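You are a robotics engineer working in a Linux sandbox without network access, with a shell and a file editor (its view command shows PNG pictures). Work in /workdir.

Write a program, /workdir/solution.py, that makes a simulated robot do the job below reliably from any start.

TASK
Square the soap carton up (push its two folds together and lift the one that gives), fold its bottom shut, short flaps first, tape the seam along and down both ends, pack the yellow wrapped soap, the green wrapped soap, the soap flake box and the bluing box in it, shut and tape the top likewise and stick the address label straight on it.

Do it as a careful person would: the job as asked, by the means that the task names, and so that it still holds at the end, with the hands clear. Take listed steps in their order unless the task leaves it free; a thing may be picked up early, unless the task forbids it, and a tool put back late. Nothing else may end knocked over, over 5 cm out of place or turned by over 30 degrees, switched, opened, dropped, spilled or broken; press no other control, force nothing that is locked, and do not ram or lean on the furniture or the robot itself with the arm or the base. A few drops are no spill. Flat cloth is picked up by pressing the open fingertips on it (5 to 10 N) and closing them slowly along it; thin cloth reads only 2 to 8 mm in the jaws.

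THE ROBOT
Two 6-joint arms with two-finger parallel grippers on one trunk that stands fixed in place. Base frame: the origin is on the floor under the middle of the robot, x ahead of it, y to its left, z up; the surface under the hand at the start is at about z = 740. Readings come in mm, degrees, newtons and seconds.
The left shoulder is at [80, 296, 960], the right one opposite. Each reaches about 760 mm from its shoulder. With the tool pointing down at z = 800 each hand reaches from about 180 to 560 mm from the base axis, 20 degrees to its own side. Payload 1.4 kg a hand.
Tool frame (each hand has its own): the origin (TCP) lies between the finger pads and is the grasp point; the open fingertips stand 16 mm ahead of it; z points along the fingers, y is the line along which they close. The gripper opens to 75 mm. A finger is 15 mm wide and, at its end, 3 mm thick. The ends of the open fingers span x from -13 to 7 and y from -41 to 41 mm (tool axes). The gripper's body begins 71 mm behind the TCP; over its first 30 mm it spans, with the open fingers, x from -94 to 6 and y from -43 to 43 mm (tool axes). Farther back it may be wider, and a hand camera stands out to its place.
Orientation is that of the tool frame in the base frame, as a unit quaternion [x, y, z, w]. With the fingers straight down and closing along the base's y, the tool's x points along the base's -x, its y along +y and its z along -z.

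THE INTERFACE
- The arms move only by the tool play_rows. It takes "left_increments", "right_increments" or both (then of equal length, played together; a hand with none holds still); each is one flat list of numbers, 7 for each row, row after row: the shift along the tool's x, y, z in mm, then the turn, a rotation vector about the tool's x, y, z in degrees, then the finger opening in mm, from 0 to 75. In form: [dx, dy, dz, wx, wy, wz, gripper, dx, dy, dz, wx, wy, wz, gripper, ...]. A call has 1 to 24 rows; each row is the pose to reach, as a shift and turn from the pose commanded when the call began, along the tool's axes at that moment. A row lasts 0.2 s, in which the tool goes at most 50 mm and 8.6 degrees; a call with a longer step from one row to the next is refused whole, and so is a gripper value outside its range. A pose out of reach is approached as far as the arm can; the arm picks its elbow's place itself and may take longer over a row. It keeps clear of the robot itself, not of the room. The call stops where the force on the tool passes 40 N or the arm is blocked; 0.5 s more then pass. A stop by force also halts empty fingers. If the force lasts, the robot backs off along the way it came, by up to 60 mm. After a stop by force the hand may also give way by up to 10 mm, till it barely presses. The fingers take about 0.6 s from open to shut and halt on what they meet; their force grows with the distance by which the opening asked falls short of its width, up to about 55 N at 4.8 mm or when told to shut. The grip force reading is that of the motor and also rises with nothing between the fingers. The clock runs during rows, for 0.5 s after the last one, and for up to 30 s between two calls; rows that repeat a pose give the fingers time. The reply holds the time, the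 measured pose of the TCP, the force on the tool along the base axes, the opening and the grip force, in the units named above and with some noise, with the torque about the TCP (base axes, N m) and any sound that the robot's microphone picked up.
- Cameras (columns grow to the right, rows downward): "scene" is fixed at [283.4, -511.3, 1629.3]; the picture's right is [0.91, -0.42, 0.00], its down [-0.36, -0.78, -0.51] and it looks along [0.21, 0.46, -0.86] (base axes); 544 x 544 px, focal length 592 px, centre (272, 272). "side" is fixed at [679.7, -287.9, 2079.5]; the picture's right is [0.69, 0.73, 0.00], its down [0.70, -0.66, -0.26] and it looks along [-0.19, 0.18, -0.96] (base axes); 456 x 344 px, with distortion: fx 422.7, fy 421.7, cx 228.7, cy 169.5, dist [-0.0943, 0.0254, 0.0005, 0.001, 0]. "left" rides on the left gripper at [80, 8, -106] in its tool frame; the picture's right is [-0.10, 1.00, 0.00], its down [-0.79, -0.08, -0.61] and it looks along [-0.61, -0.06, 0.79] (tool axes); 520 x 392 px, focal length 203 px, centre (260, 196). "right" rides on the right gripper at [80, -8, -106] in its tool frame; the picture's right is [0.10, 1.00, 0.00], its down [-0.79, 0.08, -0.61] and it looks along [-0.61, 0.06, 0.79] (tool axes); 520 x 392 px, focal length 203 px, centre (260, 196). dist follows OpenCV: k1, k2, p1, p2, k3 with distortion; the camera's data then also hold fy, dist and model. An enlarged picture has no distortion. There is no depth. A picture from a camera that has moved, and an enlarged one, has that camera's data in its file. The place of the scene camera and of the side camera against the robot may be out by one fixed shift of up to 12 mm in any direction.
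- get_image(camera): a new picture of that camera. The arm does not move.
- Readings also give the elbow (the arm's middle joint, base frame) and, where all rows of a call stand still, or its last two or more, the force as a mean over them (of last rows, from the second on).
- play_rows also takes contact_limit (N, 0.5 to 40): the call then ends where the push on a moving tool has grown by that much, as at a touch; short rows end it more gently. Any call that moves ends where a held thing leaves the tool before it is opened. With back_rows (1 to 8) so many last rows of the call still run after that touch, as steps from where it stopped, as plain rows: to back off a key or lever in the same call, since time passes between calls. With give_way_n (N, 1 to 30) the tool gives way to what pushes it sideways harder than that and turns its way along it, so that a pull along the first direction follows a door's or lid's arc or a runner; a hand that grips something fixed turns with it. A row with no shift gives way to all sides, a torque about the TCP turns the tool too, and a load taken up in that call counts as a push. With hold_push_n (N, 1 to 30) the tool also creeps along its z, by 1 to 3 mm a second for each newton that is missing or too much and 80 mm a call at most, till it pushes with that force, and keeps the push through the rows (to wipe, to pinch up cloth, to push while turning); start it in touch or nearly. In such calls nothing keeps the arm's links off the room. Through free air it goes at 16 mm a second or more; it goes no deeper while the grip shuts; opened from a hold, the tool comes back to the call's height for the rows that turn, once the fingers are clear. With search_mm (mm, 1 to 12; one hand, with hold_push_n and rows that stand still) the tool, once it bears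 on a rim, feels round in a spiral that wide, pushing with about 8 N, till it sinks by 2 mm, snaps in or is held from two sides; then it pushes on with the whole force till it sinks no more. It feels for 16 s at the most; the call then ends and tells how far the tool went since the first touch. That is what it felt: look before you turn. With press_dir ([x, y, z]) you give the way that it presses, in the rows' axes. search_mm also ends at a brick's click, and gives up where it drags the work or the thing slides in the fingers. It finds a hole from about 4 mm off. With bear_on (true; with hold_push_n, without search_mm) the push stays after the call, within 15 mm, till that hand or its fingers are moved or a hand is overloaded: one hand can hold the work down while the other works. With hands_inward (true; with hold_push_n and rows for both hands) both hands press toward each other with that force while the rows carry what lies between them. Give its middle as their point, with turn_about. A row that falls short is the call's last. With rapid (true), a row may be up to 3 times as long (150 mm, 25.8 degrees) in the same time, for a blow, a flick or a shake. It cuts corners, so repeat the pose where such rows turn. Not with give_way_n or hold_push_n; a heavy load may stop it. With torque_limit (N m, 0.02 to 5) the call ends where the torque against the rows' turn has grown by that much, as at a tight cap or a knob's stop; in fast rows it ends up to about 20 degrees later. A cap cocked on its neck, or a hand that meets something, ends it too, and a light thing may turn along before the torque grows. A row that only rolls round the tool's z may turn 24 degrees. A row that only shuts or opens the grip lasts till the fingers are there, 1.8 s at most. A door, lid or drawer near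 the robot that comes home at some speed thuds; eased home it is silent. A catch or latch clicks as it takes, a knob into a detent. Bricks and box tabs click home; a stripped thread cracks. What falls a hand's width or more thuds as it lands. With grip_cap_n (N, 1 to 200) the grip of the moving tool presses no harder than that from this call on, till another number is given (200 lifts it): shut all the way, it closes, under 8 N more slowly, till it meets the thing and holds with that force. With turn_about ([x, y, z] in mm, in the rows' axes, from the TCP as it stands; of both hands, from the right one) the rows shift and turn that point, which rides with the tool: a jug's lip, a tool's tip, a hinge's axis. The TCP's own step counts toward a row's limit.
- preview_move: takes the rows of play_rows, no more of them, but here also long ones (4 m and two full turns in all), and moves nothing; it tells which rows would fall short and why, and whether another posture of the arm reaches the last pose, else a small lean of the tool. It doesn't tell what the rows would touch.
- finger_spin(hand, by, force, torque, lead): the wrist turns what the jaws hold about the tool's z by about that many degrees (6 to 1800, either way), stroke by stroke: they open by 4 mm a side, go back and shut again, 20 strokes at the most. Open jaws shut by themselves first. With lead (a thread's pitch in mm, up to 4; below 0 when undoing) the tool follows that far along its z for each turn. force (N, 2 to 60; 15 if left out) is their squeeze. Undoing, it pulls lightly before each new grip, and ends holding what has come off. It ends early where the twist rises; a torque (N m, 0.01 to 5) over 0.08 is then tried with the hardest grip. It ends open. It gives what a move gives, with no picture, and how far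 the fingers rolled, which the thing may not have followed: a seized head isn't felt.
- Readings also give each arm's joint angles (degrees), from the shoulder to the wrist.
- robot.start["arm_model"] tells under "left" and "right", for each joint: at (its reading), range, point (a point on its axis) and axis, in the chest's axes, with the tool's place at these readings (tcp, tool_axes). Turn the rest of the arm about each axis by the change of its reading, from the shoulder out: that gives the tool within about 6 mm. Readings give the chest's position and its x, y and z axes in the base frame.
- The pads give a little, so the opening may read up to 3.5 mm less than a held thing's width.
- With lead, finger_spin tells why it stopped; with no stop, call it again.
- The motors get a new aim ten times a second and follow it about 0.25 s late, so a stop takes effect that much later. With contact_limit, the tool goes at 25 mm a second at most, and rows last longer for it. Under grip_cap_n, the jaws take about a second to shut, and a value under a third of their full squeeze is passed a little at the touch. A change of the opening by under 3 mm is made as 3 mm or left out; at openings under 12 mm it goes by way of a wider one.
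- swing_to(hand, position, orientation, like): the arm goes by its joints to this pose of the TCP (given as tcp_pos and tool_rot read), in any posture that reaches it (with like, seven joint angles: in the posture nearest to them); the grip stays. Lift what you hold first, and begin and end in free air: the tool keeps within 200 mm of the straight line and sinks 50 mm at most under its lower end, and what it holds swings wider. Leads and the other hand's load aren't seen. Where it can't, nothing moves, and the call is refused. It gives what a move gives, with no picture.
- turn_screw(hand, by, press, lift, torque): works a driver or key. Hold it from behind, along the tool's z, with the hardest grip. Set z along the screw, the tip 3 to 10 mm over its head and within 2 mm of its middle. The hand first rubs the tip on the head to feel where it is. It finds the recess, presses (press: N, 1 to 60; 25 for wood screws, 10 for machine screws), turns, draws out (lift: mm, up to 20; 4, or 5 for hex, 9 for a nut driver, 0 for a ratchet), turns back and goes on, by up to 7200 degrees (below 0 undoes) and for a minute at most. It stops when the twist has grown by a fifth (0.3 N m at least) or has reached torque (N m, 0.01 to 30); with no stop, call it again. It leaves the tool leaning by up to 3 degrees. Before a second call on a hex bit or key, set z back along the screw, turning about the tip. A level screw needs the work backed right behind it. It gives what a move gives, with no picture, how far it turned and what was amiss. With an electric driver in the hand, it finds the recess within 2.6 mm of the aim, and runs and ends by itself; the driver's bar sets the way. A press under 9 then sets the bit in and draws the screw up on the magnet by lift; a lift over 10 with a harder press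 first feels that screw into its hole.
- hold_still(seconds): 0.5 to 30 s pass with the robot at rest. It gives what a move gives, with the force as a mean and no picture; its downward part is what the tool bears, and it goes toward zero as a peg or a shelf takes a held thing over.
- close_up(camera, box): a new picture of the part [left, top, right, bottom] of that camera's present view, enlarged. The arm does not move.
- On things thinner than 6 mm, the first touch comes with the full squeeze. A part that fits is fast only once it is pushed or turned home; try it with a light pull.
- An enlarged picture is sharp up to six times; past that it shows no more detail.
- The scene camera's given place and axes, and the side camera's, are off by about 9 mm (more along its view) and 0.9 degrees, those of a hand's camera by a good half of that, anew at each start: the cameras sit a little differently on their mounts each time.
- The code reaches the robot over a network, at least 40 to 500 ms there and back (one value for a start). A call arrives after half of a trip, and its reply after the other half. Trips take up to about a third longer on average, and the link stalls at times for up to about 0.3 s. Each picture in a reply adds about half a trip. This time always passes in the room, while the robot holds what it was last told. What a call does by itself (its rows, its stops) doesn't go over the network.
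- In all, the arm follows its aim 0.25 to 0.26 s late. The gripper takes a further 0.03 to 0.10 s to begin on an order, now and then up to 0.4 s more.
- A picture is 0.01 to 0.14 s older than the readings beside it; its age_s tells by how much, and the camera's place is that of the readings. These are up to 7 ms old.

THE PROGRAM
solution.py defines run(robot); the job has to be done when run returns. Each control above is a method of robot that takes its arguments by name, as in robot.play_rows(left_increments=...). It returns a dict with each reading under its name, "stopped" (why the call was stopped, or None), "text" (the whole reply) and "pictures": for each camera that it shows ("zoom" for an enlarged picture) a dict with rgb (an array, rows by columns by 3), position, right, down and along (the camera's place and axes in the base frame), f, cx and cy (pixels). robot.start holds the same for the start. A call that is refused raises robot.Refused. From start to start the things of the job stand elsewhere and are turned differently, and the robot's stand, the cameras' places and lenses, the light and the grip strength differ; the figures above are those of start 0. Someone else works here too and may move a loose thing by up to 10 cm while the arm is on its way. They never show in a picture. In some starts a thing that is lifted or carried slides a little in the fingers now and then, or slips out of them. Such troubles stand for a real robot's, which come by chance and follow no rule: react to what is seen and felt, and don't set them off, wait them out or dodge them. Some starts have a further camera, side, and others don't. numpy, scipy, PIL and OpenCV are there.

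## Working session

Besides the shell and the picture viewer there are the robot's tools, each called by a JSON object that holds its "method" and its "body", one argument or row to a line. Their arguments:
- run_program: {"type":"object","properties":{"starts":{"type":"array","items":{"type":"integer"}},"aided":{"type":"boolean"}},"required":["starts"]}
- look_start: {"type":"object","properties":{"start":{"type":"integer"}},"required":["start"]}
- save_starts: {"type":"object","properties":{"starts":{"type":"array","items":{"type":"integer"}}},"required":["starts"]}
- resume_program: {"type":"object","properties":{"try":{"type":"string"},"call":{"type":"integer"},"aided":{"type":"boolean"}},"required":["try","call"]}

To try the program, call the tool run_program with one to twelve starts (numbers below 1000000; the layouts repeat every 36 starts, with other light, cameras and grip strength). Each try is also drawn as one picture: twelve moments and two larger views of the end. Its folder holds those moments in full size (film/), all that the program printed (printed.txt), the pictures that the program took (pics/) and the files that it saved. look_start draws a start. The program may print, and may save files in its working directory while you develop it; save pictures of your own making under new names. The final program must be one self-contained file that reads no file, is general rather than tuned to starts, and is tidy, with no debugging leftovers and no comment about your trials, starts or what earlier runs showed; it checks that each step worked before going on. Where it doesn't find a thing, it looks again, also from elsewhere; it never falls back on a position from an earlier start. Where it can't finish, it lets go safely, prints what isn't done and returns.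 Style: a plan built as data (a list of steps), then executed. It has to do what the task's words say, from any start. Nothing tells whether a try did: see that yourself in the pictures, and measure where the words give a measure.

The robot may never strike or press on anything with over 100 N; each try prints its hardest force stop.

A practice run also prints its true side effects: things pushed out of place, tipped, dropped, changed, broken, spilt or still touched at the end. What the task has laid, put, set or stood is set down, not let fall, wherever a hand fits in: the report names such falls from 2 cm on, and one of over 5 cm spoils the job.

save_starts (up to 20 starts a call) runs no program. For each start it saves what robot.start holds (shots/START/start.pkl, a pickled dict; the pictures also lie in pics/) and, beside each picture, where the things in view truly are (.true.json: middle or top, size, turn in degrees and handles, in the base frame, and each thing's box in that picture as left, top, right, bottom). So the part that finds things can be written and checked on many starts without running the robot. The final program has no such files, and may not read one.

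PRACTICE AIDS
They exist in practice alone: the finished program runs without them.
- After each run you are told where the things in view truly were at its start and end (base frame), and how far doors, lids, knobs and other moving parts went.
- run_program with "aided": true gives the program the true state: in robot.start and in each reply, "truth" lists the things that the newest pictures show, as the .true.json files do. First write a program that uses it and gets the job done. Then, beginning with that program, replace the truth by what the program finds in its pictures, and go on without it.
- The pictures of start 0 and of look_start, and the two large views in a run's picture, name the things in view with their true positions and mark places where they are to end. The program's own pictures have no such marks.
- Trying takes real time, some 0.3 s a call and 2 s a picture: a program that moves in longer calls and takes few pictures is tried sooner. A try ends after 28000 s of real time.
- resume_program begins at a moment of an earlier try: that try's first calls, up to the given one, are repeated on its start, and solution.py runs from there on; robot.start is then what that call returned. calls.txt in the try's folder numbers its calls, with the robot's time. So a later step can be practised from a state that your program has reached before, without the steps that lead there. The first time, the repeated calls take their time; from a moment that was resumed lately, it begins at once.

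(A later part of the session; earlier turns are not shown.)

{"method": "run_program", "body": {
  "starts": [1070,1077,1078,1079,1080,1081,1082,1083,1084,1085,1086,1087]
}}

```text
start 1070: the program ran to its end; ended at 1608 s after 792 calls; force stops 1, the hardest at 40 N; side effects: none; picture: runs/092_start1070/film.png
truly, at the start (base frame, mm): soap carton middle [495.0, -249.0, 742.0], turned -81.0 degrees; wrapped soap middle [470.0, 101.0, 759.0], turned 2.0 degrees; soap carton inside top [451.0, -256.0, 828.0], turned -81.0 degrees; wrapped soap middle [370.0, 197.0, 759.0], turned -160.0 degrees; soap flake box middle [506.0, -19.0, 759.0], turned 155.0 degrees; bluing box middle [337.0, 44.0, 756.0], turned 61.0 degrees; address label middle [576.0, 106.0, 815.0], turned -80.0 degrees; soap carton left bottom flap middle [401.0, -228.0, 749.0], turned to 0.0 degrees (shut 90.0, open 0.0); soap carton front bottom flap middle [402.0, -263.0, 742.0], turned to 0.0 degrees (shut 90.0, open 0.0); soap carton left wall middle [489.0, -214.0, 749.0], turned to 2.0 degrees (shut 90.0, open 0.0); soap carton left top flap middle [578.0, -200.0, 749.0], turned to 0.0 degrees (shut 90.0, open 0.0); soap carton back bottom flap middle [429.0, -431.0, 752.0], turned to 0.0 degrees (shut 90.0, open 0.0); soap carton front top flap middle [588.0, -234.0, 742.0], turned to 0.0 degrees (shut 90.0, open 0.0); label feeder middle [601.0, 111.0, 777.0], turned -80.0 degrees; soap carton back wall middle [522.0, -416.0, 752.0], turned to 178.0 degrees (shut 90.0, open 0.0); soap carton right bottom flap middle [438.0, -465.0, 745.0], turned to -0.0 degrees (shut 90.0, open 0.0)
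truly, at the end (base frame, mm): soap carton middle [527.0, -97.0, 792.0], turned -59.0 degrees; wrapped soap middle [501.0, -127.0, 765.0], turned 123.0 degrees; wrapped soap middle [463.0, -152.0, 765.0], turned -56.0 degrees; soap flake box middle [511.0, -124.0, 803.0], turned -58.0 degrees; bluing box middle [468.0, -148.0, 800.0], turned 121.0 degrees; address label middle [421.0, -167.0, 845.0], turned -148.0 degrees; soap carton back wall middle [382.0, -193.0, 792.0], turned to 92.3 degrees (shut 90.0, open 0.0); soap carton back top flap middle [419.0, -170.0, 843.0], turned to 90.2 degrees (shut 90.0, open 0.0); soap carton right top flap middle [494.0, -213.0, 839.0], turned to 89.9 degrees (shut 90.0, open 0.0); soap carton right wall middle [518.0, -249.0, 792.0], turned to 87.7 degrees (shut 90.0, open 0.0); soap carton back bottom flap middle [419.0, -170.0, 742.0], turned to 90.0 degrees (shut 90.0, open 0.0); soap carton left top flap middle [414.0, -76.0, 828.0], turned to 105.1 degrees (shut 90.0, open 0.0); soap carton left wall middle [391.0, -41.0, 792.0], turned to 87.7 degrees (shut 90.0, open 0.0); soap carton front top flap middle [490.0, -120.0, 843.0], turned to 90.2 degrees (shut 90.0, open 0.0); soap carton left bottom flap middle [415.0, -77.0, 751.0], turned to 97.0 degrees (shut 90.0, open 0.0); soap carton front bottom flap middle [490.0, -120.0, 742.0], turned to 90.0 degrees (shut 90.0, open 0.0)
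truly, parts that move: soap carton left bottom flap turns from 90 (shut) to 0 (open) degrees: 0 at the start, 0 to 172 on the way, 97 at the end; soap carton front bottom flap turns from 90 (shut) to 0 (open) degrees: 0 at the start, -1.2 to 90.6 on the way, 90 at the end; soap carton left wall turns from 90 (shut) to 0 (open) degrees: 2 at the start, 2 to 135 on the way, 87.7 at the end; soap carton left top flap turns from 90 (shut) to 0 (open) degrees: 0 at the start, 0 to 172 on the way, 105.1 at the end; soap carton back bottom flap turns from 90 (shut) to 0 (open) degrees: 0 at the start, -0.1 to 90.5 on the way, 90 at the end; soap carton front top flap turns from 90 (shut) to 0 (open) degrees: 0 at the start, -1.5 to 90.3 on the way, 90.2 at the end; soap carton back wall turns from 90 (shut) to 0 (open) degrees: 178 at the start, 45 to 178 on the way, 92.3 at the end; soap carton right bottom flap turns from 90 (shut) to 0 (open) degrees: -0 at the start, -0 to 172 on the way, 89.7 at the end
square the carton up: stopped: stopped in row 4 (right hand): the force on the tool passed its limit at 40 N (the readings are from after the stop); the commanded pose is now the measured one
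fold the top's far long flap: stopped: stopped in row 5 (left hand): the arm was blocked; the commanded pose is now the measured one
fold the top's near long flap: the near flap has sprung back
fold the top's near long flap: the near flap has sprung back
tape the top: the tape does not run the whole way
The carton is packed, taped and labelled.

start 1077: the program ran to its end; ended at 1216 s after 611 calls; force stops 0; side effects: none; picture: runs/092_start1077/film.png
truly, at the start (base frame, mm): soap carton middle [311.0, -215.0, 742.0], turned -90.0 degrees; wrapped soap middle [307.0, -15.0, 759.0], turned 121.0 degrees; soap carton inside top [267.0, -214.0, 828.0], turned -90.0 degrees; wrapped soap middle [267.0, 155.0, 759.0], turned 37.0 degrees; soap flake box middle [461.0, -26.0, 759.0], turned -72.0 degrees; bluing box middle [395.0, 95.0, 756.0], turned -57.0 degrees; address label middle [504.0, 123.0, 815.0], turned -73.0 degrees; soap carton left wall middle [311.0, -179.0, 749.0], turned to 2.0 degrees (shut 90.0, open 0.0); soap carton left top flap middle [401.0, -180.0, 749.0], turned to 0.0 degrees (shut 90.0, open 0.0); soap carton front top flap middle [405.0, -215.0, 742.0], turned to 0.0 degrees (shut 90.0, open 0.0); soap carton left bottom flap middle [221.0, -179.0, 749.0], turned to 0.0 degrees (shut 90.0, open 0.0); soap carton front bottom flap middle [217.0, -214.0, 742.0], turned to 0.0 degrees (shut 90.0, open 0.0); soap carton back wall middle [310.0, -384.0, 752.0], turned to 178.0 degrees (shut 90.0, open 0.0); soap carton back top flap middle [404.0, -385.0, 752.0], turned to 0.0 degrees (shut 90.0, open 0.0); label feeder middle [529.0, 131.0, 777.0], turned -73.0 degrees; soap carton back bottom flap middle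 [216.0, -384.0, 752.0], turned to 0.0 degrees (shut 90.0, open 0.0)
truly, at the end (base frame, mm): wrapped soap middle [478.0, -176.0, 765.0], turned 129.0 degrees; soap carton inside top [432.0, -186.0, 748.0], turned -53.0 degrees; wrapped soap middle [417.0, -222.0, 765.0], turned -53.0 degrees; soap flake box middle [476.0, -179.0, 803.0], turned 127.0 degrees; address label middle [400.0, -215.0, 845.0], turned -143.0 degrees; soap carton back wall middle [366.0, -242.0, 792.0], turned to 91.6 degrees (shut 90.0, open 0.0); soap carton back top flap middle [400.0, -216.0, 843.0], turned to 90.1 degrees (shut 90.0, open 0.0); soap carton right top flap middle [480.0, -251.0, 839.0], turned to 89.9 degrees (shut 90.0, open 0.0); soap carton back bottom flap middle [400.0, -216.0, 742.0], turned to 90.0 degrees (shut 90.0, open 0.0); soap carton left top flap middle [386.0, -123.0, 828.0], turned to 104.9 degrees (shut 90.0, open 0.0); soap carton right wall middle [507.0, -285.0, 792.0], turned to 88.4 degrees (shut 90.0, open 0.0); soap carton front top flap middle [467.0, -159.0, 843.0], turned to 90.1 degrees (shut 90.0, open 0.0); soap carton left wall middle [360.0, -90.0, 792.0], turned to 88.4 degrees (shut 90.0, open 0.0); soap carton left bottom flap middle [387.0, -124.0, 752.0], turned to 97.9 degrees (shut 90.0, open 0.0); soap carton front bottom flap middle [467.0, -159.0, 742.0], turned to 90.0 degrees (shut 90.0, open 0.0); label feeder middle [529.0, 130.0, 777.0], turned -73.0 degrees
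truly, parts that move: soap carton left wall turns from 90 (shut) to 0 (open) degrees: 2 at the start, 2 to 134.7 on the way, 88.4 at the end; soap carton left top flap turns from 90 (shut) to 0 (open) degrees: 0 at the start, 0 to 172 on the way, 104.9 at the end; soap carton front top flap turns from 90 (shut) to 0 (open) degrees: 0 at the start, -1.4 to 90.1 on the way, 90.1 at the end; soap carton left bottom flap turns from 90 (shut) to 0 (open) degrees: 0 at the start, 0 to 172 on the way, 97.9 at the end; soap carton front bottom flap turns from 90 (shut) to 0 (open) degrees: 0 at the start, 0 to 90.7 on the way, 90 at the end; soap carton back wall turns from 90 (shut) to 0 (open) degrees: 178 at the start, 45.3 to 178 on the way, 91.6 at the end; soap carton back top flap turns from 90 (shut) to 0 (open) degrees: 0 at the start, 0 to 90.3 on the way, 90.1 at the end; soap carton back bottom flap turns from 90 (shut) to 0 (open) degrees: 0 at the start, -1.8 to 90.5 on the way, 90 at the end
The carton is packed, taped and labelled.

start 1078: the program ran to its end; ended at 1158 s after 602 calls; force stops 0; side effects: none; picture: runs/092_start1078/film.png
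truly, at the start (base frame, mm): wrapped soap middle [449.0, 3.0, 759.0], turned 18.0 degrees; soap carton inside top [493.0, -183.0, 828.0], turned -100.0 degrees; wrapped soap middle [349.0, 28.0, 759.0], turned -91.0 degrees; soap flake box middle [551.0, 134.0, 759.0], turned 75.0 degrees; bluing box middle [464.0, 199.0, 756.0], turned -78.0 degrees; address label middle [657.0, 82.0, 815.0], turned -109.0 degrees; soap carton left bottom flap middle [454.0, -140.0, 749.0], turned to 0.0 degrees (shut 90.0, open 0.0); soap carton front bottom flap middle [444.0, -174.0, 742.0], turned to 0.0 degrees (shut 90.0, open 0.0); soap carton back bottom flap middle [415.0, -341.0, 752.0], turned to 0.0 degrees (shut 90.0, open 0.0); soap carton left wall middle [543.0, -156.0, 749.0], turned to 2.0 degrees (shut 90.0, open 0.0); soap carton right bottom flap middle [413.0, -377.0, 745.0], turned to -0.0 degrees (shut 90.0, open 0.0); soap carton back wall middle [507.0, -358.0, 752.0], turned to 178.0 degrees (shut 90.0, open 0.0); soap carton left top flap middle [631.0, -171.0, 749.0], turned to 0.0 degrees (shut 90.0, open 0.0); soap carton right wall middle [501.0, -393.0, 745.0], turned to 2.0 degrees (shut 90.0, open 0.0); soap carton front top flap middle [629.0, -207.0, 742.0], turned to 0.0 degrees (shut 90.0, open 0.0); soap carton back top flap middle [600.0, -374.0, 752.0], turned to 0.0 degrees (shut 90.0, open 0.0)
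truly, at the end (base frame, mm): soap carton middle [508.0, -131.0, 792.0], turned -52.0 degrees; wrapped soap middle [478.0, -172.0, 765.0], turned -52.0 degrees; wrapped soap middle [420.0, -217.0, 765.0], turned 126.0 degrees; soap flake box middle [481.0, -172.0, 803.0], turned -51.0 degrees; bluing box middle [423.0, -215.0, 800.0], turned 128.0 degrees; address label middle [407.0, -210.0, 846.0], turned -142.0 degrees; soap carton back wall middle [372.0, -239.0, 792.0], turned to 90.5 degrees (shut 90.0, open 0.0); soap carton back top flap middle [406.0, -212.0, 843.0], turned to 90.1 degrees (shut 90.0, open 0.0); soap carton right top flap middle [489.0, -247.0, 839.0], turned to 89.9 degrees (shut 90.0, open 0.0); soap carton left top flap middle [391.0, -122.0, 828.0], turned to 104.8 degrees (shut 90.0, open 0.0); soap carton back bottom flap middle [406.0, -212.0, 742.0], turned to 90.0 degrees (shut 90.0, open 0.0); soap carton front top flap middle [474.0, -157.0, 843.0], turned to 90.1 degrees (shut 90.0, open 0.0); soap carton right wall middle [516.0, -281.0, 792.0], turned to 89.5 degrees (shut 90.0, open 0.0); soap carton left wall middle [365.0, -89.0, 792.0], turned to 89.5 degrees (shut 90.0, open 0.0); soap carton left bottom flap middle [391.0, -123.0, 751.0], turned to 97.8 degrees (shut 90.0, open 0.0); soap carton front bottom flap middle [474.0, -157.0, 742.0], turned to 90.0 degrees (shut 90.0, open 0.0)
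truly, parts that move: soap carton left bottom flap turns from 90 (shut) to 0 (open) degrees: 0 at the start, 0 to 172 on the way, 97.8 at the end; soap carton front bottom flap turns from 90 (shut) to 0 (open) degrees: 0 at the start, -0.9 to 90.9 on the way, 90 at the end; soap carton back bottom flap turns from 90 (shut) to 0 (open) degrees: 0 at the start, 0 to 90.8 on the way, 90 at the end; soap carton left wall turns from 90 (shut) to 0 (open) degrees: 2 at the start, 2 to 135 on the way, 89.5 at the end; soap carton right bottom flap turns from 90 (shut) to 0 (open) degrees: -0 at the start, -0 to 172 on the way, 89.7 at the end; soap carton back wall turns from 90 (shut) to 0 (open) degrees: 178 at the start, 45 to 178 on the way, 90.5 at the end; soap carton left top flap turns from 90 (shut) to 0 (open) degrees: 0 at the start, 0 to 172 on the way, 104.8 at the end; soap carton right wall turns from 90 (shut) to 0 (open) degrees: 2 at the start, 2 to 135 on the way, 89.5 at the end
The carton is packed, taped and labelled.

start 1079: the program ran to its end; ended at 1184 s after 618 calls; force stops 0; side effects: none; picture: runs/092_start1079/film.png
truly, at the start (base frame, mm): soap carton middle [433.0, -142.0, 742.0], turned -95.0 degrees; wrapped soap middle [564.0, 37.0, 759.0], turned -137.0 degrees; soap carton inside top [389.0, -138.0, 828.0], turned -95.0 degrees; wrapped soap middle [468.0, 100.0, 759.0], turned -83.0 degrees; soap flake box middle [563.0, 216.0, 759.0], turned 166.0 degrees; bluing box middle [702.0, -70.0, 756.0], turned -27.0 degrees; address label middle [677.0, 132.0, 815.0], turned -85.0 degrees; soap carton left bottom flap middle [347.0, -99.0, 749.0], turned to 0.0 degrees (shut 90.0, open 0.0); soap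 carton front bottom flap middle [340.0, -134.0, 742.0], turned to 0.0 degrees (shut 90.0, open 0.0); soap carton left wall middle [436.0, -107.0, 749.0], turned to 2.0 degrees (shut 90.0, open 0.0); soap carton back bottom flap middle [324.0, -303.0, 752.0], turned to 0.0 degrees (shut 90.0, open 0.0); soap carton back wall middle [418.0, -312.0, 752.0], turned to 178.0 degrees (shut 90.0, open 0.0); soap carton left top flap middle [526.0, -116.0, 749.0], turned to 0.0 degrees (shut 90.0, open 0.0); soap carton right bottom flap middle [325.0, -338.0, 745.0], turned to -0.0 degrees (shut 90.0, open 0.0); soap carton front top flap middle [527.0, -151.0, 742.0], turned to 0.0 degrees (shut 90.0, open 0.0); soap carton right wall middle [415.0, -347.0, 745.0], turned to 2.0 degrees (shut 90.0, open 0.0)
truly, at the end (base frame, mm): wrapped soap middle [471.0, -196.0, 765.0], turned 127.0 degrees; wrapped soap middle [414.0, -239.0, 765.0], turned 126.0 degrees; soap flake box middle [470.0, -197.0, 803.0], turned -55.0 degrees; bluing box middle [411.0, -237.0, 800.0], turned 126.0 degrees; address label middle [402.0, -227.0, 845.0], turned -143.0 degrees; soap carton back wall middle [362.0, -256.0, 792.0], turned to 90.6 degrees (shut 90.0, open 0.0); soap carton back top flap middle [397.0, -230.0, 843.0], turned to 90.1 degrees (shut 90.0, open 0.0); soap carton right top flap middle [478.0, -268.0, 839.0], turned to 89.8 degrees (shut 90.0, open 0.0); soap carton left top flap middle [385.0, -139.0, 828.0], turned to 104.7 degrees (shut 90.0, open 0.0); soap carton back bottom flap middle [397.0, -230.0, 742.0], turned to 90.0 degrees (shut 90.0, open 0.0); soap carton front top flap middle [467.0, -177.0, 843.0], turned to 90.0 degrees (shut 90.0, open 0.0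); soap carton right wall middle [504.0, -302.0, 792.0], turned to 89.4 degrees (shut 90.0, open 0.0); soap carton left wall middle [360.0, -105.0, 792.0], turned to 89.4 degrees (shut 90.0, open 0.0); soap carton left bottom flap middle [385.0, -140.0, 751.0], turned to 97.5 degrees (shut 90.0, open 0.0); soap carton front bottom flap middle [467.0, -177.0, 742.0], turned to 90.0 degrees (shut 90.0, open 0.0); red tape gun middle [565.0, -561.0, 769.0], turned 27.0 degrees
truly, parts that move: soap carton left bottom flap turns from 90 (shut) to 0 (open) degrees: 0 at the start, 0 to 172 on the way, 97.5 at the end; soap carton front bottom flap turns from 90 (shut) to 0 (open) degrees: 0 at the start, -0.4 to 90.9 on the way, 90 at the end; soap carton left wall turns from 90 (shut) to 0 (open) degrees: 2 at the start, 2 to 135 on the way, 89.4 at the end; soap carton back bottom flap turns from 90 (shut) to 0 (open) degrees: 0 at the start, 0 to 90.8 on the way, 90 at the end; soap carton back wall turns from 90 (shut) to 0 (open) degrees: 178 at the start, 45 to 178 on the way, 90.6 at the end; soap carton left top flap turns from 90 (shut) to 0 (open) degrees: 0 at the start, 0 to 172 on the way, 104.7 at the end; soap carton right bottom flap turns from 90 (shut) to 0 (open) degrees: -0 at the start, -0 to 172 on the way, 89.7 at the end; soap carton front top flap turns from 90 (shut) to 0 (open) degrees: 0 at the start, -1.4 to 90.1 on the way, 90 at the end
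The carton is packed, taped and labelled.

start 1080: the program ran to its end; ended at 1104 s after 601 calls; force stops 0; side effects: none; picture: runs/092_start1080/film.png
truly, at the start (base frame, mm): soap carton middle [400.0, -65.0, 742.0], turned -90.0 degrees; wrapped soap middle [345.0, 318.0, 759.0], turned -5.0 degrees; soap carton inside top [355.0, -65.0, 828.0], turned -90.0 degrees; wrapped soap middle [252.0, 228.0, 759.0], turned -19.0 degrees; soap flake box middle [425.0, 140.0, 759.0], turned 0.0 degrees; bluing box middle [449.0, 272.0, 756.0], turned -96.0 degrees; address label middle [545.0, 195.0, 815.0], turned -90.0 degrees; soap carton left bottom flap middle [310.0, -30.0, 749.0], turned to 0.0 degrees (shut 90.0, open 0.0); soap carton front bottom flap middle [306.0, -65.0, 742.0], turned to 0.0 degrees (shut 90.0, open 0.0); soap carton left wall middle [400.0, -30.0, 749.0], turned to 2.0 degrees (shut 90.0, open 0.0); label feeder middle [571.0, 195.0, 777.0], turned -90.0 degrees; soap carton back bottom flap middle [306.0, -235.0, 752.0], turned to 0.0 degrees (shut 90.0, open 0.0); soap carton left top flap middle [490.0, -30.0, 749.0], turned to 0.0 degrees (shut 90.0, open 0.0); soap carton front top flap middle [494.0, -65.0, 742.0], turned to 0.0 degrees (shut 90.0, open 0.0); soap carton back wall middle [400.0, -235.0, 752.0], turned to 178.0 degrees (shut 90.0, open 0.0); soap carton right bottom flap middle [310.0, -270.0, 745.0], turned to -0.0 degrees (shut 90.0, open 0.0)
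truly, at the end (base frame, mm): soap carton middle [490.0, -144.0, 792.0], turned -61.0 degrees; wrapped soap middle [454.0, -187.0, 765.0], turned 120.0 degrees; soap carton inside top [414.0, -186.0, 748.0], turned -61.0 degrees; wrapped soap middle [392.0, -223.0, 765.0], turned 119.0 degrees; soap flake box middle [454.0, -189.0, 803.0], turned 119.0 degrees; bluing box middle [391.0, -223.0, 800.0], turned -60.0 degrees; address label middle [380.0, -211.0, 845.0], turned -151.0 degrees; soap carton back wall middle [341.0, -234.0, 792.0], turned to 92.3 degrees (shut 90.0, open 0.0); soap carton back top flap middle [379.0, -213.0, 843.0], turned to 90.2 degrees (shut 90.0, open 0.0); soap carton right top flap middle [453.0, -258.0, 839.0], turned to 89.9 degrees (shut 90.0, open 0.0); soap carton right wall middle [475.0, -295.0, 792.0], turned to 87.7 degrees (shut 90.0, open 0.0); soap carton back bottom flap middle [379.0, -213.0, 742.0], turned to 90.0 degrees (shut 90.0, open 0.0); red tape gun middle [407.0, -488.0, 769.0], turned 10.0 degrees; soap carton left top flap middle [378.0, -118.0, 828.0], turned to 104.9 degrees (shut 90.0, open 0.0); soap carton front top flap middle [452.0, -165.0, 843.0], turned to 90.1 degrees (shut 90.0, open 0.0); soap carton left wall middle [356.0, -82.0, 792.0], turned to 87.7 degrees (shut 90.0, open 0.0)
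truly, parts that move: soap carton left bottom flap turns from 90 (shut) to 0 (open) degrees: 0 at the start, 0 to 172 on the way, 97.5 at the end; soap carton front bottom flap turns from 90 (shut) to 0 (open) degrees: 0 at the start, -1.6 to 90.5 on the way, 90 at the end; soap carton left wall turns from 90 (shut) to 0 (open) degrees: 2 at the start, 2 to 135 on the way, 87.7 at the end; soap carton back bottom flap turns from 90 (shut) to 0 (open) degrees: 0 at the start, -1.4 to 90.5 on the way, 90 at the end; soap carton left top flap turns from 90 (shut) to 0 (open) degrees: 0 at the start, 0 to 172 on the way, 104.9 at the end; soap carton front top flap turns from 90 (shut) to 0 (open) degrees: 0 at the start, -7.4 to 90.3 on the way, 90.1 at the end; soap carton back wall turns from 90 (shut) to 0 (open) degrees: 178 at the start, 45 to 178 on the way, 92.3 at the end; soap carton right bottom flap turns from 90 (shut) to 0 (open) degrees: -0 at the start, -0 to 172 on the way, 89.7 at the end
The carton is packed, taped and labelled.

start 1081: the program ran to its end; ended at 1337 s after 644 calls; force stops 1, the hardest at 40 N; side effects: none; picture: runs/092_start1081/film.png
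truly, at the start (base frame, mm): soap carton middle [448.0, -150.0, 742.0], turned -84.0 degrees; wrapped soap middle [374.0, 199.0, 759.0], turned -93.0 degrees; soap carton inside top [404.0, -155.0, 828.0], turned -84.0 degrees; wrapped soap middle [598.0, 207.0, 759.0], turned 152.0 degrees; soap flake box middle [429.0, 49.0, 759.0], turned -112.0 degrees; bluing box middle [529.0, 54.0, 756.0], turned 117.0 degrees; address label middle [630.0, 73.0, 815.0], turned -95.0 degrees; soap carton left bottom flap middle [355.0, -125.0, 749.0], turned to 0.0 degrees (shut 90.0, open 0.0); soap carton front bottom flap middle [355.0, -160.0, 742.0], turned to 0.0 degrees (shut 90.0, open 0.0); soap carton left wall middle [445.0, -115.0, 749.0], turned to 2.0 degrees (shut 90.0, open 0.0); soap carton back bottom flap middle [374.0, -329.0, 752.0], turned to 0.0 degrees (shut 90.0, open 0.0); soap carton left top flap middle [534.0, -105.0, 749.0], turned to 0.0 degrees (shut 90.0, open 0.0); soap carton front top flap middle [542.0, -140.0, 742.0], turned to 0.0 degrees (shut 90.0, open 0.0); soap carton back wall middle [467.0, -319.0, 752.0], turned to 178.0 degrees (shut 90.0, open 0.0)
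truly, at the end (base frame, mm): soap carton middle [500.0, -130.0, 792.0], turned -55.0 degrees; wrapped soap middle [470.0, -176.0, 765.0], turned 125.0 degrees; soap carton inside top [430.0, -180.0, 748.0], turned -55.0 degrees; wrapped soap middle [412.0, -216.0, 765.0], turned -55.0 degrees; soap flake box middle [470.0, -173.0, 803.0], turned 125.0 degrees; bluing box middle [413.0, -214.0, 800.0], turned -54.0 degrees; address label middle [394.0, -204.0, 845.0], turned -145.0 degrees; soap carton back wall middle [359.0, -231.0, 792.0], turned to 90.3 degrees (shut 90.0, open 0.0); soap carton back top flap middle [395.0, -206.0, 843.0], turned to 90.1 degrees (shut 90.0, open 0.0); soap carton right top flap middle [475.0, -245.0, 839.0], turned to 89.8 degrees (shut 90.0, open 0.0); soap carton back bottom flap middle [395.0, -206.0, 742.0], turned to 90.0 degrees (shut 90.0, open 0.0); soap carton right wall middle [500.0, -280.0, 792.0], turned to 89.7 degrees (shut 90.0, open 0.0); soap carton left top flap middle [384.0, -115.0, 828.0], turned to 104.9 degrees (shut 90.0, open 0.0); soap carton front top flap middle [465.0, -155.0, 843.0], turned to 90.1 degrees (shut 90.0, open 0.0); soap carton left wall middle [359.0, -81.0, 792.0], turned to 89.7 degrees (shut 90.0, open 0.0); soap carton left bottom flap middle [384.0, -116.0, 752.0], turned to 97.8 degrees (shut 90.0, open 0.0)
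truly, parts that move: soap carton left bottom flap turns from 90 (shut) to 0 (open) degrees: 0 at the start, 0 to 172 on the way, 97.8 at the end; soap carton front bottom flap turns from 90 (shut) to 0 (open) degrees: 0 at the start, -0.7 to 91 on the way, 90 at the end; soap carton left wall turns from 90 (shut) to 0 (open) degrees: 2 at the start, 2 to 135 on the way, 89.7 at the end; soap carton back bottom flap turns from 90 (shut) to 0 (open) degrees: 0 at the start, -0.5 to 90.8 on the way, 90 at the end; soap carton left top flap turns from 90 (shut) to 0 (open) degrees: 0 at the start, 0 to 172 on the way, 104.9 at the end; soap carton front top flap turns from 90 (shut) to 0 (open) degrees: 0 at the start, 0 to 90.1 on the way, 90.1 at the end; soap carton back wall turns from 90 (shut) to 0 (open) degrees: 178 at the start, 45 to 178 on the way, 90.3 at the end; soap carton back top flap turns from 90 (shut) to 0 (open) degrees: 0 at the start, 0 to 90.3 on the way, 90.1 at the end
turn it upright: stopped: stopped in row 16 (left hand): the force on the tool passed its limit at 40 N (the readings are from after the stop); the commanded pose is now the measured one
The carton is packed, taped and labelled.

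start 1082: the program ran to its end; ended at 1491 s after 690 calls; force stops 1, the hardest at 40 N; side effects: none; picture: runs/092_start1082/film.png
truly, at the start (base frame, mm): soap carton middle [496.0, -214.0, 742.0], turned -84.0 degrees; wrapped soap middle [510.0, 161.0, 759.0], turned -49.0 degrees; soap carton inside top [452.0, -219.0, 828.0], turned -84.0 degrees; wrapped soap middle [328.0, -54.0, 759.0], turned -176.0 degrees; soap flake box middle [351.0, 194.0, 759.0], turned 128.0 degrees; bluing box middle [352.0, 73.0, 756.0], turned -64.0 degrees; address label middle [633.0, 57.0, 815.0], turned -89.0 degrees; soap carton left bottom flap middle [403.0, -189.0, 749.0], turned to 0.0 degrees (shut 90.0, open 0.0); soap carton front bottom flap middle [403.0, -224.0, 742.0], turned to 0.0 degrees (shut 90.0, open 0.0); soap carton left wall middle [493.0, -179.0, 749.0], turned to 2.0 degrees (shut 90.0, open 0.0); soap carton back bottom flap middle [421.0, -393.0, 752.0], turned to 0.0 degrees (shut 90.0, open 0.0); soap carton left top flap middle [582.0, -170.0, 749.0], turned to 0.0 degrees (shut 90.0, open 0.0); soap carton front top flap middle [590.0, -205.0, 742.0], turned to 0.0 degrees (shut 90.0, open 0.0); soap carton back wall middle [514.0, -383.0, 752.0], turned to 178.0 degrees (shut 90.0, open 0.0); soap carton back top flap middle [607.0, -374.0, 752.0], turned to -0.0 degrees (shut 90.0, open 0.0); label feeder middle [659.0, 58.0, 777.0], turned -89.0 degrees
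truly, at the end (base frame, mm): soap carton middle [503.0, -140.0, 792.0], turned -54.0 degrees; wrapped soap middle [475.0, -185.0, 765.0], turned -53.0 degrees; wrapped soap middle [418.0, -227.0, 765.0], turned 124.0 degrees; soap flake box middle [471.0, -180.0, 803.0], turned 126.0 degrees; bluing box middle [415.0, -222.0, 800.0], turned 127.0 degrees; address label middle [398.0, -212.0, 845.0], turned -144.0 degrees; soap carton back wall middle [364.0, -245.0, 792.0], turned to 91.7 degrees (shut 90.0, open 0.0); soap carton back top flap middle [399.0, -220.0, 843.0], turned to 90.2 degrees (shut 90.0, open 0.0); soap carton right top flap middle [479.0, -257.0, 839.0], turned to 89.9 degrees (shut 90.0, open 0.0); soap carton back bottom flap middle [399.0, -220.0, 742.0], turned to 90.0 degrees (shut 90.0, open 0.0); soap carton left top flap middle [388.0, -126.0, 827.0], turned to 105.9 degrees (shut 90.0, open 0.0); soap carton right wall middle [505.0, -291.0, 792.0], turned to 88.3 degrees (shut 90.0, open 0.0); soap carton front top flap middle [468.0, -165.0, 843.0], turned to 90.1 degrees (shut 90.0, open 0.0); soap carton left wall middle [362.0, -93.0, 792.0], turned to 88.3 degrees (shut 90.0, open 0.0); soap carton left bottom flap middle [388.0, -127.0, 752.0], turned to 98.1 degrees (shut 90.0, open 0.0); soap carton front bottom flap middle [468.0, -165.0, 742.0], turned to 90.0 degrees (shut 90.0, open 0.0)
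truly, parts that move: soap carton left bottom flap turns from 90 (shut) to 0 (open) degrees: 0 at the start, 0 to 172 on the way, 98.1 at the end; soap carton front bottom flap turns from 90 (shut) to 0 (open) degrees: 0 at the start, -0.3 to 90.7 on the way, 90 at the end; soap carton left wall turns from 90 (shut) to 0 (open) degrees: 2 at the start, 2 to 135 on the way, 88.3 at the end; soap carton back bottom flap turns from 90 (shut) to 0 (open) degrees: 0 at the start, 0 to 90.6 on the way, 90 at the end; soap carton left top flap turns from 90 (shut) to 0 (open) degrees: 0 at the start, 0 to 172 on the way, 105.9 at the end; soap carton front top flap turns from 90 (shut) to 0 (open) degrees: 0 at the start, -1.5 to 90.3 on the way, 90.1 at the end; soap carton back wall turns from 90 (shut) to 0 (open) degrees: 178 at the start, 45 to 178 on the way, 91.7 at the end; soap carton back top flap turns from 90 (shut) to 0 (open) degrees: -0 at the start, -0 to 90.3 on the way, 90.2 at the end
square the carton up: stopped: stopped in row 4 (right hand): the force on the tool passed its limit at 40 N (the readings are from after the stop); the commanded pose is now the measured one
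tape the top: stopped: stopped in row 4 (right hand): the held thing left the tool; the commanded pose is now the measured one
The carton is packed, taped and labelled.

start 1083: the program ran to its end; ended at 1004 s after 342 calls; force stops 0; side effects: none; picture: runs/092_start1083/film.png
truly, at the start (base frame, mm): soap carton middle [426.0, -214.0, 742.0], turned -92.0 degrees; wrapped soap middle [344.0, -10.0, 759.0], turned -73.0 degrees; soap carton inside top [381.0, -213.0, 828.0], turned -92.0 degrees; wrapped soap middle [346.0, 176.0, 759.0], turned -72.0 degrees; soap flake box middle [468.0, -20.0, 759.0], turned 24.0 degrees; bluing box middle [458.0, 89.0, 756.0], turned 156.0 degrees; address label middle [589.0, 108.0, 815.0], turned -104.0 degrees; soap carton left bottom flap middle [337.0, -176.0, 749.0], turned to 0.0 degrees (shut 90.0, open 0.0); soap carton front bottom flap middle [332.0, -211.0, 742.0], turned to 0.0 degrees (shut 90.0, open 0.0); soap carton left wall middle [427.0, -179.0, 749.0], turned to 2.0 degrees (shut 90.0, open 0.0); soap carton back bottom flap middle [327.0, -381.0, 752.0], turned to 0.0 degrees (shut 90.0, open 0.0); soap carton left top flap middle [517.0, -182.0, 749.0], turned to 0.0 degrees (shut 90.0, open 0.0); soap carton front top flap middle [520.0, -217.0, 742.0], turned to 0.0 degrees (shut 90.0, open 0.0); soap carton back wall middle [420.0, -384.0, 752.0], turned to 178.0 degrees (shut 90.0, open 0.0); label feeder middle [615.0, 102.0, 777.0], turned -104.0 degrees; soap carton back top flap middle [514.0, -387.0, 752.0], turned to 0.0 degrees (shut 90.0, open 0.0)
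truly, at the end (base frame, mm): soap carton middle [405.0, -55.0, 815.0], turned -87.0 degrees; wrapped soap middle [442.0, 149.0, 759.0], turned -78.0 degrees; soap carton inside top [449.0, -52.0, 728.0], turned -87.0 degrees; wrapped soap middle [346.0, 176.0, 759.0], turned -72.0 degrees; soap flake box middle [520.0, 235.0, 759.0], turned -58.0 degrees; bluing box middle [466.0, 81.0, 756.0], turned -167.0 degrees; address label middle [589.0, 108.0, 815.0], turned -104.0 degrees; soap carton right top flap middle [324.0, -257.0, 780.0], turned to 0.3 degrees (shut 90.0, open 0.0); soap carton right wall middle [414.0, -253.0, 780.0], turned to 24.1 degrees (shut 90.0, open 0.0); soap carton back top flap middle [318.0, -214.0, 742.0], turned to 0.2 degrees (shut 90.0, open 0.0); soap carton back wall middle [412.0, -210.0, 742.0], turned to 155.9 degrees (shut 90.0, open 0.0); soap carton front top flap middle [311.0, -59.0, 815.0], turned to 0.3 degrees (shut 90.0, open 0.0); soap carton right bottom flap middle [504.0, -248.0, 779.0], turned to 1.0 degrees (shut 90.0, open 0.0); soap carton back bottom flap middle [506.0, -205.0, 742.0], turned to 0.2 degrees (shut 90.0, open 0.0); soap carton left top flap middle [313.0, -16.0, 777.0], turned to 0.0 degrees (shut 90.0, open 0.0); soap carton left wall middle [403.0, -11.0, 777.0], turned to 24.1 degrees (shut 90.0, open 0.0)
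truly, parts that move: soap carton left bottom flap turns from 90 (shut) to 0 (open) degrees: 0 at the start, 0 to 0 on the way, 0 at the end; soap carton front bottom flap turns from 90 (shut) to 0 (open) degrees: 0 at the start, 0 to 0.5 on the way, 0.3 at the end; soap carton left wall turns from 90 (shut) to 0 (open) degrees: 2 at the start, 2 to 135 on the way, 24.1 at the end; soap carton back bottom flap turns from 90 (shut) to 0 (open) degrees: 0 at the start, 0 to 0.6 on the way, 0.2 at the end; soap carton left top flap turns from 90 (shut) to 0 (open) degrees: 0 at the start, 0 to 0 on the way, 0 at the end; soap carton front top flap turns from 90 (shut) to 0 (open) degrees: 0 at the start, 0 to 0.6 on the way, 0.3 at the end; soap carton back wall turns from 90 (shut) to 0 (open) degrees: 178 at the start, 45 to 178 on the way, 155.9 at the end; soap carton back top flap turns from 90 (shut) to 0 (open) degrees: 0 at the start, 0 to 0.7 on the way, 0.2 at the end
turn it bottom up: the carton has slipped from the fingers
turn it bottom up: the carton is not to be seen as it should stand
turn it bottom up: the carton is not to be seen as it should stand
turn it bottom up: the carton is not to be seen as it should stand
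turn it bottom up: the carton is not to be seen as it should stand
turn it bottom up: the carton has not come square
Not done: turn it bottom up; fold the bottom's short flaps; set the carton in its place; fold the bottom's far long flap; fold the bottom's near long flap; tape the bottom; turn it upright; pack the yellow wrapped soap; pack the green wrapped soap; pack the soap flake box; pack the bluing box; set the packed carton in its place; fold the top's short flaps; fold the top's far long flap; fold the top's near long flap; tape the top; put the tape gun back; stick the label on; check the label

start 1084: the program ran to its end; ended at 1295 s after 687 calls; force stops 0; side effects: none; picture: runs/092_start1084/film.png
truly, at the start (base frame, mm): soap carton middle [467.0, -282.0, 742.0], turned -104.0 degrees; wrapped soap middle [413.0, 116.0, 759.0], turned -110.0 degrees; soap carton inside top [424.0, -271.0, 828.0], turned -104.0 degrees; wrapped soap middle [374.0, 16.0, 759.0], turned -169.0 degrees; soap flake box middle [605.0, -86.0, 759.0], turned -107.0 degrees; bluing box middle [490.0, -41.0, 756.0], turned -126.0 degrees; address label middle [560.0, 103.0, 815.0], turned -59.0 degrees; soap carton left bottom flap middle [389.0, -226.0, 749.0], turned to 0.0 degrees (shut 90.0, open 0.0); soap carton front bottom flap middle [376.0, -259.0, 742.0], turned to 0.0 degrees (shut 90.0, open 0.0); soap carton left wall middle [476.0, -248.0, 749.0], turned to 2.0 degrees (shut 90.0, open 0.0); soap carton back bottom flap middle [334.0, -424.0, 752.0], turned to 0.0 degrees (shut 90.0, open 0.0); soap carton right bottom flap middle [329.0, -459.0, 745.0], turned to -0.0 degrees (shut 90.0, open 0.0); soap carton back wall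 middle [425.0, -447.0, 752.0], turned to 178.0 degrees (shut 90.0, open 0.0); soap carton left top flap middle [563.0, -271.0, 749.0], turned to 0.0 degrees (shut 90.0, open 0.0); soap carton front top flap middle [558.0, -306.0, 742.0], turned to 0.0 degrees (shut 90.0, open 0.0); soap carton right wall middle [416.0, -481.0, 745.0], turned to 2.0 degrees (shut 90.0, open 0.0)
truly, at the end (base frame, mm): wrapped soap middle [486.0, -197.0, 765.0], turned 124.0 degrees; wrapped soap middle [420.0, -237.0, 765.0], turned -58.0 degrees; soap flake box middle [483.0, -200.0, 803.0], turned 120.0 degrees; bluing box middle [419.0, -237.0, 800.0], turned -57.0 degrees; address label middle [407.0, -221.0, 845.0], turned -147.0 degrees; soap carton back wall middle [369.0, -251.0, 792.0], turned to 90.3 degrees (shut 90.0, open 0.0); soap carton back top flap middle [406.0, -228.0, 843.0], turned to 90.1 degrees (shut 90.0, open 0.0); soap carton right top flap middle [484.0, -272.0, 839.0], turned to 89.8 degrees (shut 90.0, open 0.0); soap carton back bottom flap middle [406.0, -228.0, 742.0], turned to 90.0 degrees (shut 90.0, open 0.0); soap carton left top flap middle [401.0, -136.0, 828.0], turned to 104.7 degrees (shut 90.0, open 0.0); soap carton right wall middle [506.0, -309.0, 792.0], turned to 89.7 degrees (shut 90.0, open 0.0); soap carton front top flap middle [480.0, -182.0, 843.0], turned to 90.1 degrees (shut 90.0, open 0.0); soap carton left wall middle [379.0, -101.0, 792.0], turned to 89.7 degrees (shut 90.0, open 0.0); soap carton left bottom flap middle [401.0, -137.0, 751.0], turned to 97.5 degrees (shut 90.0, open 0.0); soap carton front bottom flap middle [479.0, -182.0, 742.0], turned to 90.0 degrees (shut 90.0, open 0.0); label feeder middle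 [582.0, 116.0, 777.0], turned -59.0 degrees
truly, parts that move: soap carton left bottom flap turns from 90 (shut) to 0 (open) degrees: 0 at the start, 0 to 172 on the way, 97.5 at the end; soap carton front bottom flap turns from 90 (shut) to 0 (open) degrees: 0 at the start, -1.1 to 90.9 on the way, 90 at the end; soap carton left wall turns from 90 (shut) to 0 (open) degrees: 2 at the start, 2 to 135 on the way, 89.7 at the end; soap carton back bottom flap turns from 90 (shut) to 0 (open) degrees: 0 at the start, -0.6 to 90.8 on the way, 90 at the end; soap carton right bottom flap turns from 90 (shut) to 0 (open) degrees: -0 at the start, -0 to 172 on the way, 89.7 at the end; soap carton back wall turns from 90 (shut) to 0 (open) degrees: 178 at the start, 45 to 178 on the way, 90.3 at the end; soap carton left top flap turns from 90 (shut) to 0 (open) degrees: 0 at the start, 0 to 172 on the way, 104.7 at the end; soap carton front top flap turns from 90 (shut) to 0 (open) degrees: 0 at the start, -2.3 to 90.1 on the way, 90.1 at the end
turn it upright: stopped: stopped in row 4 (left hand): the arm was blocked; the commanded pose is now the measured one
turn it upright: stopped: stopped in row 4 (left hand): the arm was blocked (hand on something outside); the commanded pose is now the measured one
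The carton is packed, taped and labelled.

start 1085: the program ran to its end; ended at 1177 s after 615 calls; force stops 0; side effects: none; picture: runs/092_start1085/film.png
truly, at the start (base frame, mm): soap carton middle [398.0, -97.0, 742.0], turned -80.0 degrees; wrapped soap middle [404.0, 139.0, 759.0], turned 104.0 degrees; soap carton inside top [354.0, -105.0, 828.0], turned -80.0 degrees; wrapped soap middle [416.0, 257.0, 759.0], turned 43.0 degrees; soap flake box middle [559.0, 122.0, 759.0], turned -104.0 degrees; bluing box middle [561.0, 279.0, 756.0], turned -131.0 degrees; address label middle [655.0, 236.0, 815.0], turned -86.0 degrees; soap carton left bottom flap middle [303.0, -78.0, 749.0], turned to 0.0 degrees (shut 90.0, open 0.0); soap carton front bottom flap middle [305.0, -113.0, 742.0], turned to 0.0 degrees (shut 90.0, open 0.0); soap carton left wall middle [392.0, -62.0, 749.0], turned to 2.0 degrees (shut 90.0, open 0.0); soap carton left top flap middle [481.0, -47.0, 749.0], turned to 0.0 degrees (shut 90.0, open 0.0); soap carton front top flap middle [490.0, -81.0, 742.0], turned to 0.0 degrees (shut 90.0, open 0.0); soap carton back bottom flap middle [334.0, -280.0, 752.0], turned to 0.0 degrees (shut 90.0, open 0.0); soap carton back wall middle [427.0, -265.0, 752.0], turned to 178.0 degrees (shut 90.0, open 0.0); soap carton right bottom flap middle [344.0, -314.0, 745.0], turned to -0.0 degrees (shut 90.0, open 0.0); soap carton right wall middle [433.0, -299.0, 745.0], turned to 2.0 degrees (shut 90.0, open 0.0)
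truly, at the end (base frame, mm): soap carton middle [504.0, -156.0, 792.0], turned -61.0 degrees; wrapped soap middle [465.0, -194.0, 765.0], turned -62.0 degrees; soap carton inside top [428.0, -198.0, 748.0], turned -61.0 degrees; wrapped soap middle [406.0, -230.0, 765.0], turned 118.0 degrees; soap flake box middle [468.0, -195.0, 803.0], turned 117.0 degrees; bluing box middle [403.0, -230.0, 800.0], turned -61.0 degrees; address label middle [393.0, -217.0, 845.0], turned -150.0 degrees; soap carton back wall middle [353.0, -242.0, 792.0], turned to 91.1 degrees (shut 90.0, open 0.0); soap carton back top flap middle [391.0, -222.0, 843.0], turned to 90.1 degrees (shut 90.0, open 0.0); soap carton right top flap middle [466.0, -269.0, 839.0], turned to 89.8 degrees (shut 90.0, open 0.0); soap carton back bottom flap middle [391.0, -222.0, 742.0], turned to 90.0 degrees (shut 90.0, open 0.0); soap carton right wall middle [487.0, -306.0, 792.0], turned to 88.9 degrees (shut 90.0, open 0.0); soap carton left top flap middle [391.0, -129.0, 828.0], turned to 105.0 degrees (shut 90.0, open 0.0); soap carton front top flap middle [466.0, -177.0, 843.0], turned to 89.8 degrees (shut 90.0, open 0.0); soap carton left wall middle [370.0, -92.0, 792.0], turned to 88.9 degrees (shut 90.0, open 0.0); soap carton left bottom flap middle [392.0, -130.0, 751.0], turned to 97.6 degrees (shut 90.0, open 0.0)
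truly, parts that move: soap carton left bottom flap turns from 90 (shut) to 0 (open) degrees: 0 at the start, 0 to 172 on the way, 97.6 at the end; soap carton front bottom flap turns from 90 (shut) to 0 (open) degrees: 0 at the start, 0 to 90.8 on the way, 90 at the end; soap carton left wall turns from 90 (shut) to 0 (open) degrees: 2 at the start, 2 to 135 on the way, 88.9 at the end; soap carton left top flap turns from 90 (shut) to 0 (open) degrees: 0 at the start, 0 to 172 on the way, 105 at the end; soap carton front top flap turns from 90 (shut) to 0 (open) degrees: 0 at the start, -1.3 to 89.9 on the way, 89.8 at the end; soap carton back bottom flap turns from 90 (shut) to 0 (open) degrees: 0 at the start, 0 to 90.5 on the way, 90 at the end; soap carton back wall turns from 90 (shut) to 0 (open) degrees: 178 at the start, 45 to 178 on the way, 91.1 at the end; soap carton right bottom flap turns from 90 (shut) to 0 (open) degrees: -0 at the start, -0 to 172 on the way, 89.7 at the end
The carton is packed, taped and labelled.

start 1086: the program ran to its end; ended at 1439 s after 617 calls; force stops 0; side effects: none; picture: runs/092_start1086/film.png
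truly, at the start (base frame, mm): soap carton middle [493.0, -252.0, 742.0], turned -102.0 degrees; wrapped soap middle [338.0, -44.0, 759.0], turned 151.0 degrees; soap carton inside top [449.0, -243.0, 828.0], turned -102.0 degrees; wrapped soap middle [338.0, 106.0, 759.0], turned 179.0 degrees; soap flake box middle [475.0, -60.0, 759.0], turned 0.0 degrees; bluing box middle [508.0, 17.0, 756.0], turned 97.0 degrees; address label middle [595.0, -5.0, 815.0], turned -90.0 degrees; soap carton left bottom flap middle [412.0, -199.0, 749.0], turned to 0.0 degrees (shut 90.0, open 0.0); soap carton front bottom flap middle [401.0, -233.0, 742.0], turned to 0.0 degrees (shut 90.0, open 0.0); soap carton left wall middle [500.0, -217.0, 749.0], turned to 2.0 degrees (shut 90.0, open 0.0); soap carton back bottom flap middle [367.0, -399.0, 752.0], turned to 0.0 degrees (shut 90.0, open 0.0); soap carton back wall middle [459.0, -418.0, 752.0], turned to 178.0 degrees (shut 90.0, open 0.0); soap carton left top flap middle [588.0, -235.0, 749.0], turned to 0.0 degrees (shut 90.0, open 0.0); soap carton front top flap middle [585.0, -270.0, 742.0], turned to 0.0 degrees (shut 90.0, open 0.0); soap carton back top flap middle [551.0, -437.0, 752.0], turned to 0.0 degrees (shut 90.0, open 0.0); label feeder middle [621.0, -5.0, 777.0], turned -90.0 degrees
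truly, at the end (base frame, mm): soap carton middle [490.0, -146.0, 792.0], turned -59.0 degrees; wrapped soap middle [457.0, -190.0, 765.0], turned -59.0 degrees; soap carton inside top [415.0, -191.0, 748.0], turned -59.0 degrees; wrapped soap middle [394.0, -222.0, 765.0], turned -60.0 degrees; soap flake box middle [455.0, -185.0, 803.0], turned 120.0 degrees; bluing box middle [392.0, -222.0, 800.0], turned -58.0 degrees; address label middle [384.0, -213.0, 845.0], turned -148.0 degrees; soap carton back wall middle [342.0, -238.0, 792.0], turned to 91.1 degrees (shut 90.0, open 0.0); soap carton back top flap middle [379.0, -216.0, 843.0], turned to 90.2 degrees (shut 90.0, open 0.0); soap carton right top flap middle [456.0, -260.0, 839.0], turned to 89.9 degrees (shut 90.0, open 0.0); soap carton back bottom flap middle [379.0, -216.0, 742.0], turned to 90.0 degrees (shut 90.0, open 0.0); soap carton right wall middle [478.0, -297.0, 792.0], turned to 88.9 degrees (shut 90.0, open 0.0); soap carton left top flap middle [376.0, -123.0, 828.0], turned to 105.0 degrees (shut 90.0, open 0.0); soap carton front top flap middle [453.0, -169.0, 843.0], turned to 90.1 degrees (shut 90.0, open 0.0); soap carton left wall middle [354.0, -87.0, 792.0], turned to 88.9 degrees (shut 90.0, open 0.0); soap carton left bottom flap middle [376.0, -124.0, 752.0], turned to 98.1 degrees (shut 90.0, open 0.0)
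truly, parts that move: soap carton left bottom flap turns from 90 (shut) to 0 (open) degrees: 0 at the start, 0 to 172 on the way, 98.1 at the end; soap carton front bottom flap turns from 90 (shut) to 0 (open) degrees: 0 at the start, 0 to 90.8 on the way, 90 at the end; soap carton left wall turns from 90 (shut) to 0 (open) degrees: 2 at the start, 2 to 135 on the way, 88.9 at the end; soap carton back bottom flap turns from 90 (shut) to 0 (open) degrees: 0 at the start, -0.1 to 90.8 on the way, 90 at the end; soap carton back wall turns from 90 (shut) to 0 (open) degrees: 178 at the start, 45 to 178 on the way, 91.1 at the end; soap carton left top flap turns from 90 (shut) to 0 (open) degrees: 0 at the start, 0 to 172 on the way, 105 at the end; soap carton front top flap turns from 90 (shut) to 0 (open) degrees: 0 at the start, -1.2 to 90.3 on the way, 90.1 at the end; soap carton back top flap turns from 90 (shut) to 0 (open) degrees: 0 at the start, 0 to 90.3 on the way, 90.2 at the end
The carton is packed, taped and labelled.

start 1087: the program ran to its end; ended at 1090 s after 587 calls; force stops 0; side effects: none; picture: runs/092_start1087/film.png
truly, at the start (base frame, mm): soap carton middle [367.0, -94.0, 742.0], turned -91.0 degrees; wrapped soap middle [325.0, 135.0, 759.0], turned 41.0 degrees; soap carton inside top [323.0, -93.0, 828.0], turned -91.0 degrees; wrapped soap middle [496.0, 246.0, 759.0], turned -30.0 degrees; soap flake box middle [499.0, 103.0, 759.0], turned 35.0 degrees; bluing box middle [317.0, 284.0, 756.0], turned -174.0 degrees; address label middle [635.0, 187.0, 815.0], turned -94.0 degrees; soap carton left bottom flap middle [278.0, -58.0, 749.0], turned to 0.0 degrees (shut 90.0, open 0.0); soap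 carton left wall middle [368.0, -59.0, 749.0], turned to 2.0 degrees (shut 90.0, open 0.0); soap carton front bottom flap middle [273.0, -93.0, 742.0], turned to 0.0 degrees (shut 90.0, open 0.0); soap carton left top flap middle [458.0, -60.0, 749.0], turned to 0.0 degrees (shut 90.0, open 0.0); soap carton front top flap middle [461.0, -95.0, 742.0], turned to 0.0 degrees (shut 90.0, open 0.0); soap carton back bottom flap middle [271.0, -263.0, 752.0], turned to 0.0 degrees (shut 90.0, open 0.0); soap carton back wall middle [365.0, -264.0, 752.0], turned to 178.0 degrees (shut 90.0, open 0.0); soap carton back top flap middle [459.0, -265.0, 752.0], turned to 0.0 degrees (shut 90.0, open 0.0); label feeder middle [661.0, 185.0, 777.0], turned -94.0 degrees
truly, at the end (base frame, mm): soap carton middle [501.0, -137.0, 792.0], turned -56.0 degrees; wrapped soap middle [464.0, -182.0, 765.0], turned 123.0 degrees; wrapped soap middle [405.0, -220.0, 765.0], turned 123.0 degrees; soap flake box middle [466.0, -179.0, 803.0], turned 124.0 degrees; bluing box middle [407.0, -220.0, 800.0], turned -56.0 degrees; address label middle [393.0, -209.0, 845.0], turned -146.0 degrees; soap carton back wall middle [358.0, -237.0, 792.0], turned to 91.1 degrees (shut 90.0, open 0.0); soap carton back top flap middle [394.0, -213.0, 843.0], turned to 90.1 degrees (shut 90.0, open 0.0); soap carton right top flap middle [473.0, -253.0, 839.0], turned to 89.8 degrees (shut 90.0, open 0.0); soap carton back bottom flap middle [394.0, -213.0, 742.0], turned to 90.0 degrees (shut 90.0, open 0.0); soap carton right wall middle [498.0, -288.0, 792.0], turned to 88.9 degrees (shut 90.0, open 0.0); soap carton left top flap middle [385.0, -120.0, 828.0], turned to 104.9 degrees (shut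 90.0, open 0.0); soap carton front top flap middle [465.0, -161.0, 843.0], turned to 89.9 degrees (shut 90.0, open 0.0); soap carton left wall middle [361.0, -86.0, 792.0], turned to 88.9 degrees (shut 90.0, open 0.0); soap carton left bottom flap middle [386.0, -121.0, 751.0], turned to 97.5 degrees (shut 90.0, open 0.0); red tape gun middle [523.0, -465.0, 769.0], turned 18.0 degrees
truly, parts that move: soap carton left bottom flap turns from 90 (shut) to 0 (open) degrees: 0 at the start, 0 to 172 on the way, 97.5 at the end; soap carton left wall turns from 90 (shut) to 0 (open) degrees: 2 at the start, 2 to 135 on the way, 88.9 at the end; soap carton front bottom flap turns from 90 (shut) to 0 (open) degrees: 0 at the start, -2.6 to 90.9 on the way, 90 at the end; soap carton left top flap turns from 90 (shut) to 0 (open) degrees: 0 at the start, 0 to 172 on the way, 104.9 at the end; soap carton front top flap turns from 90 (shut) to 0 (open) degrees: 0 at the start, -0.2 to 90 on the way, 89.9 at the end; soap carton back bottom flap turns from 90 (shut) to 0 (open) degrees: 0 at the start, -0.8 to 90.7 on the way, 90 at the end; soap carton back wall turns from 90 (shut) to 0 (open) degrees: 178 at the start, 45 to 178 on the way, 91.1 at the end; soap carton back top flap turns from 90 (shut) to 0 (open) degrees: 0 at the start, -1.8 to 90.3 on the way, 90.1 at the end
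The carton is packed, taped and labelled.
```

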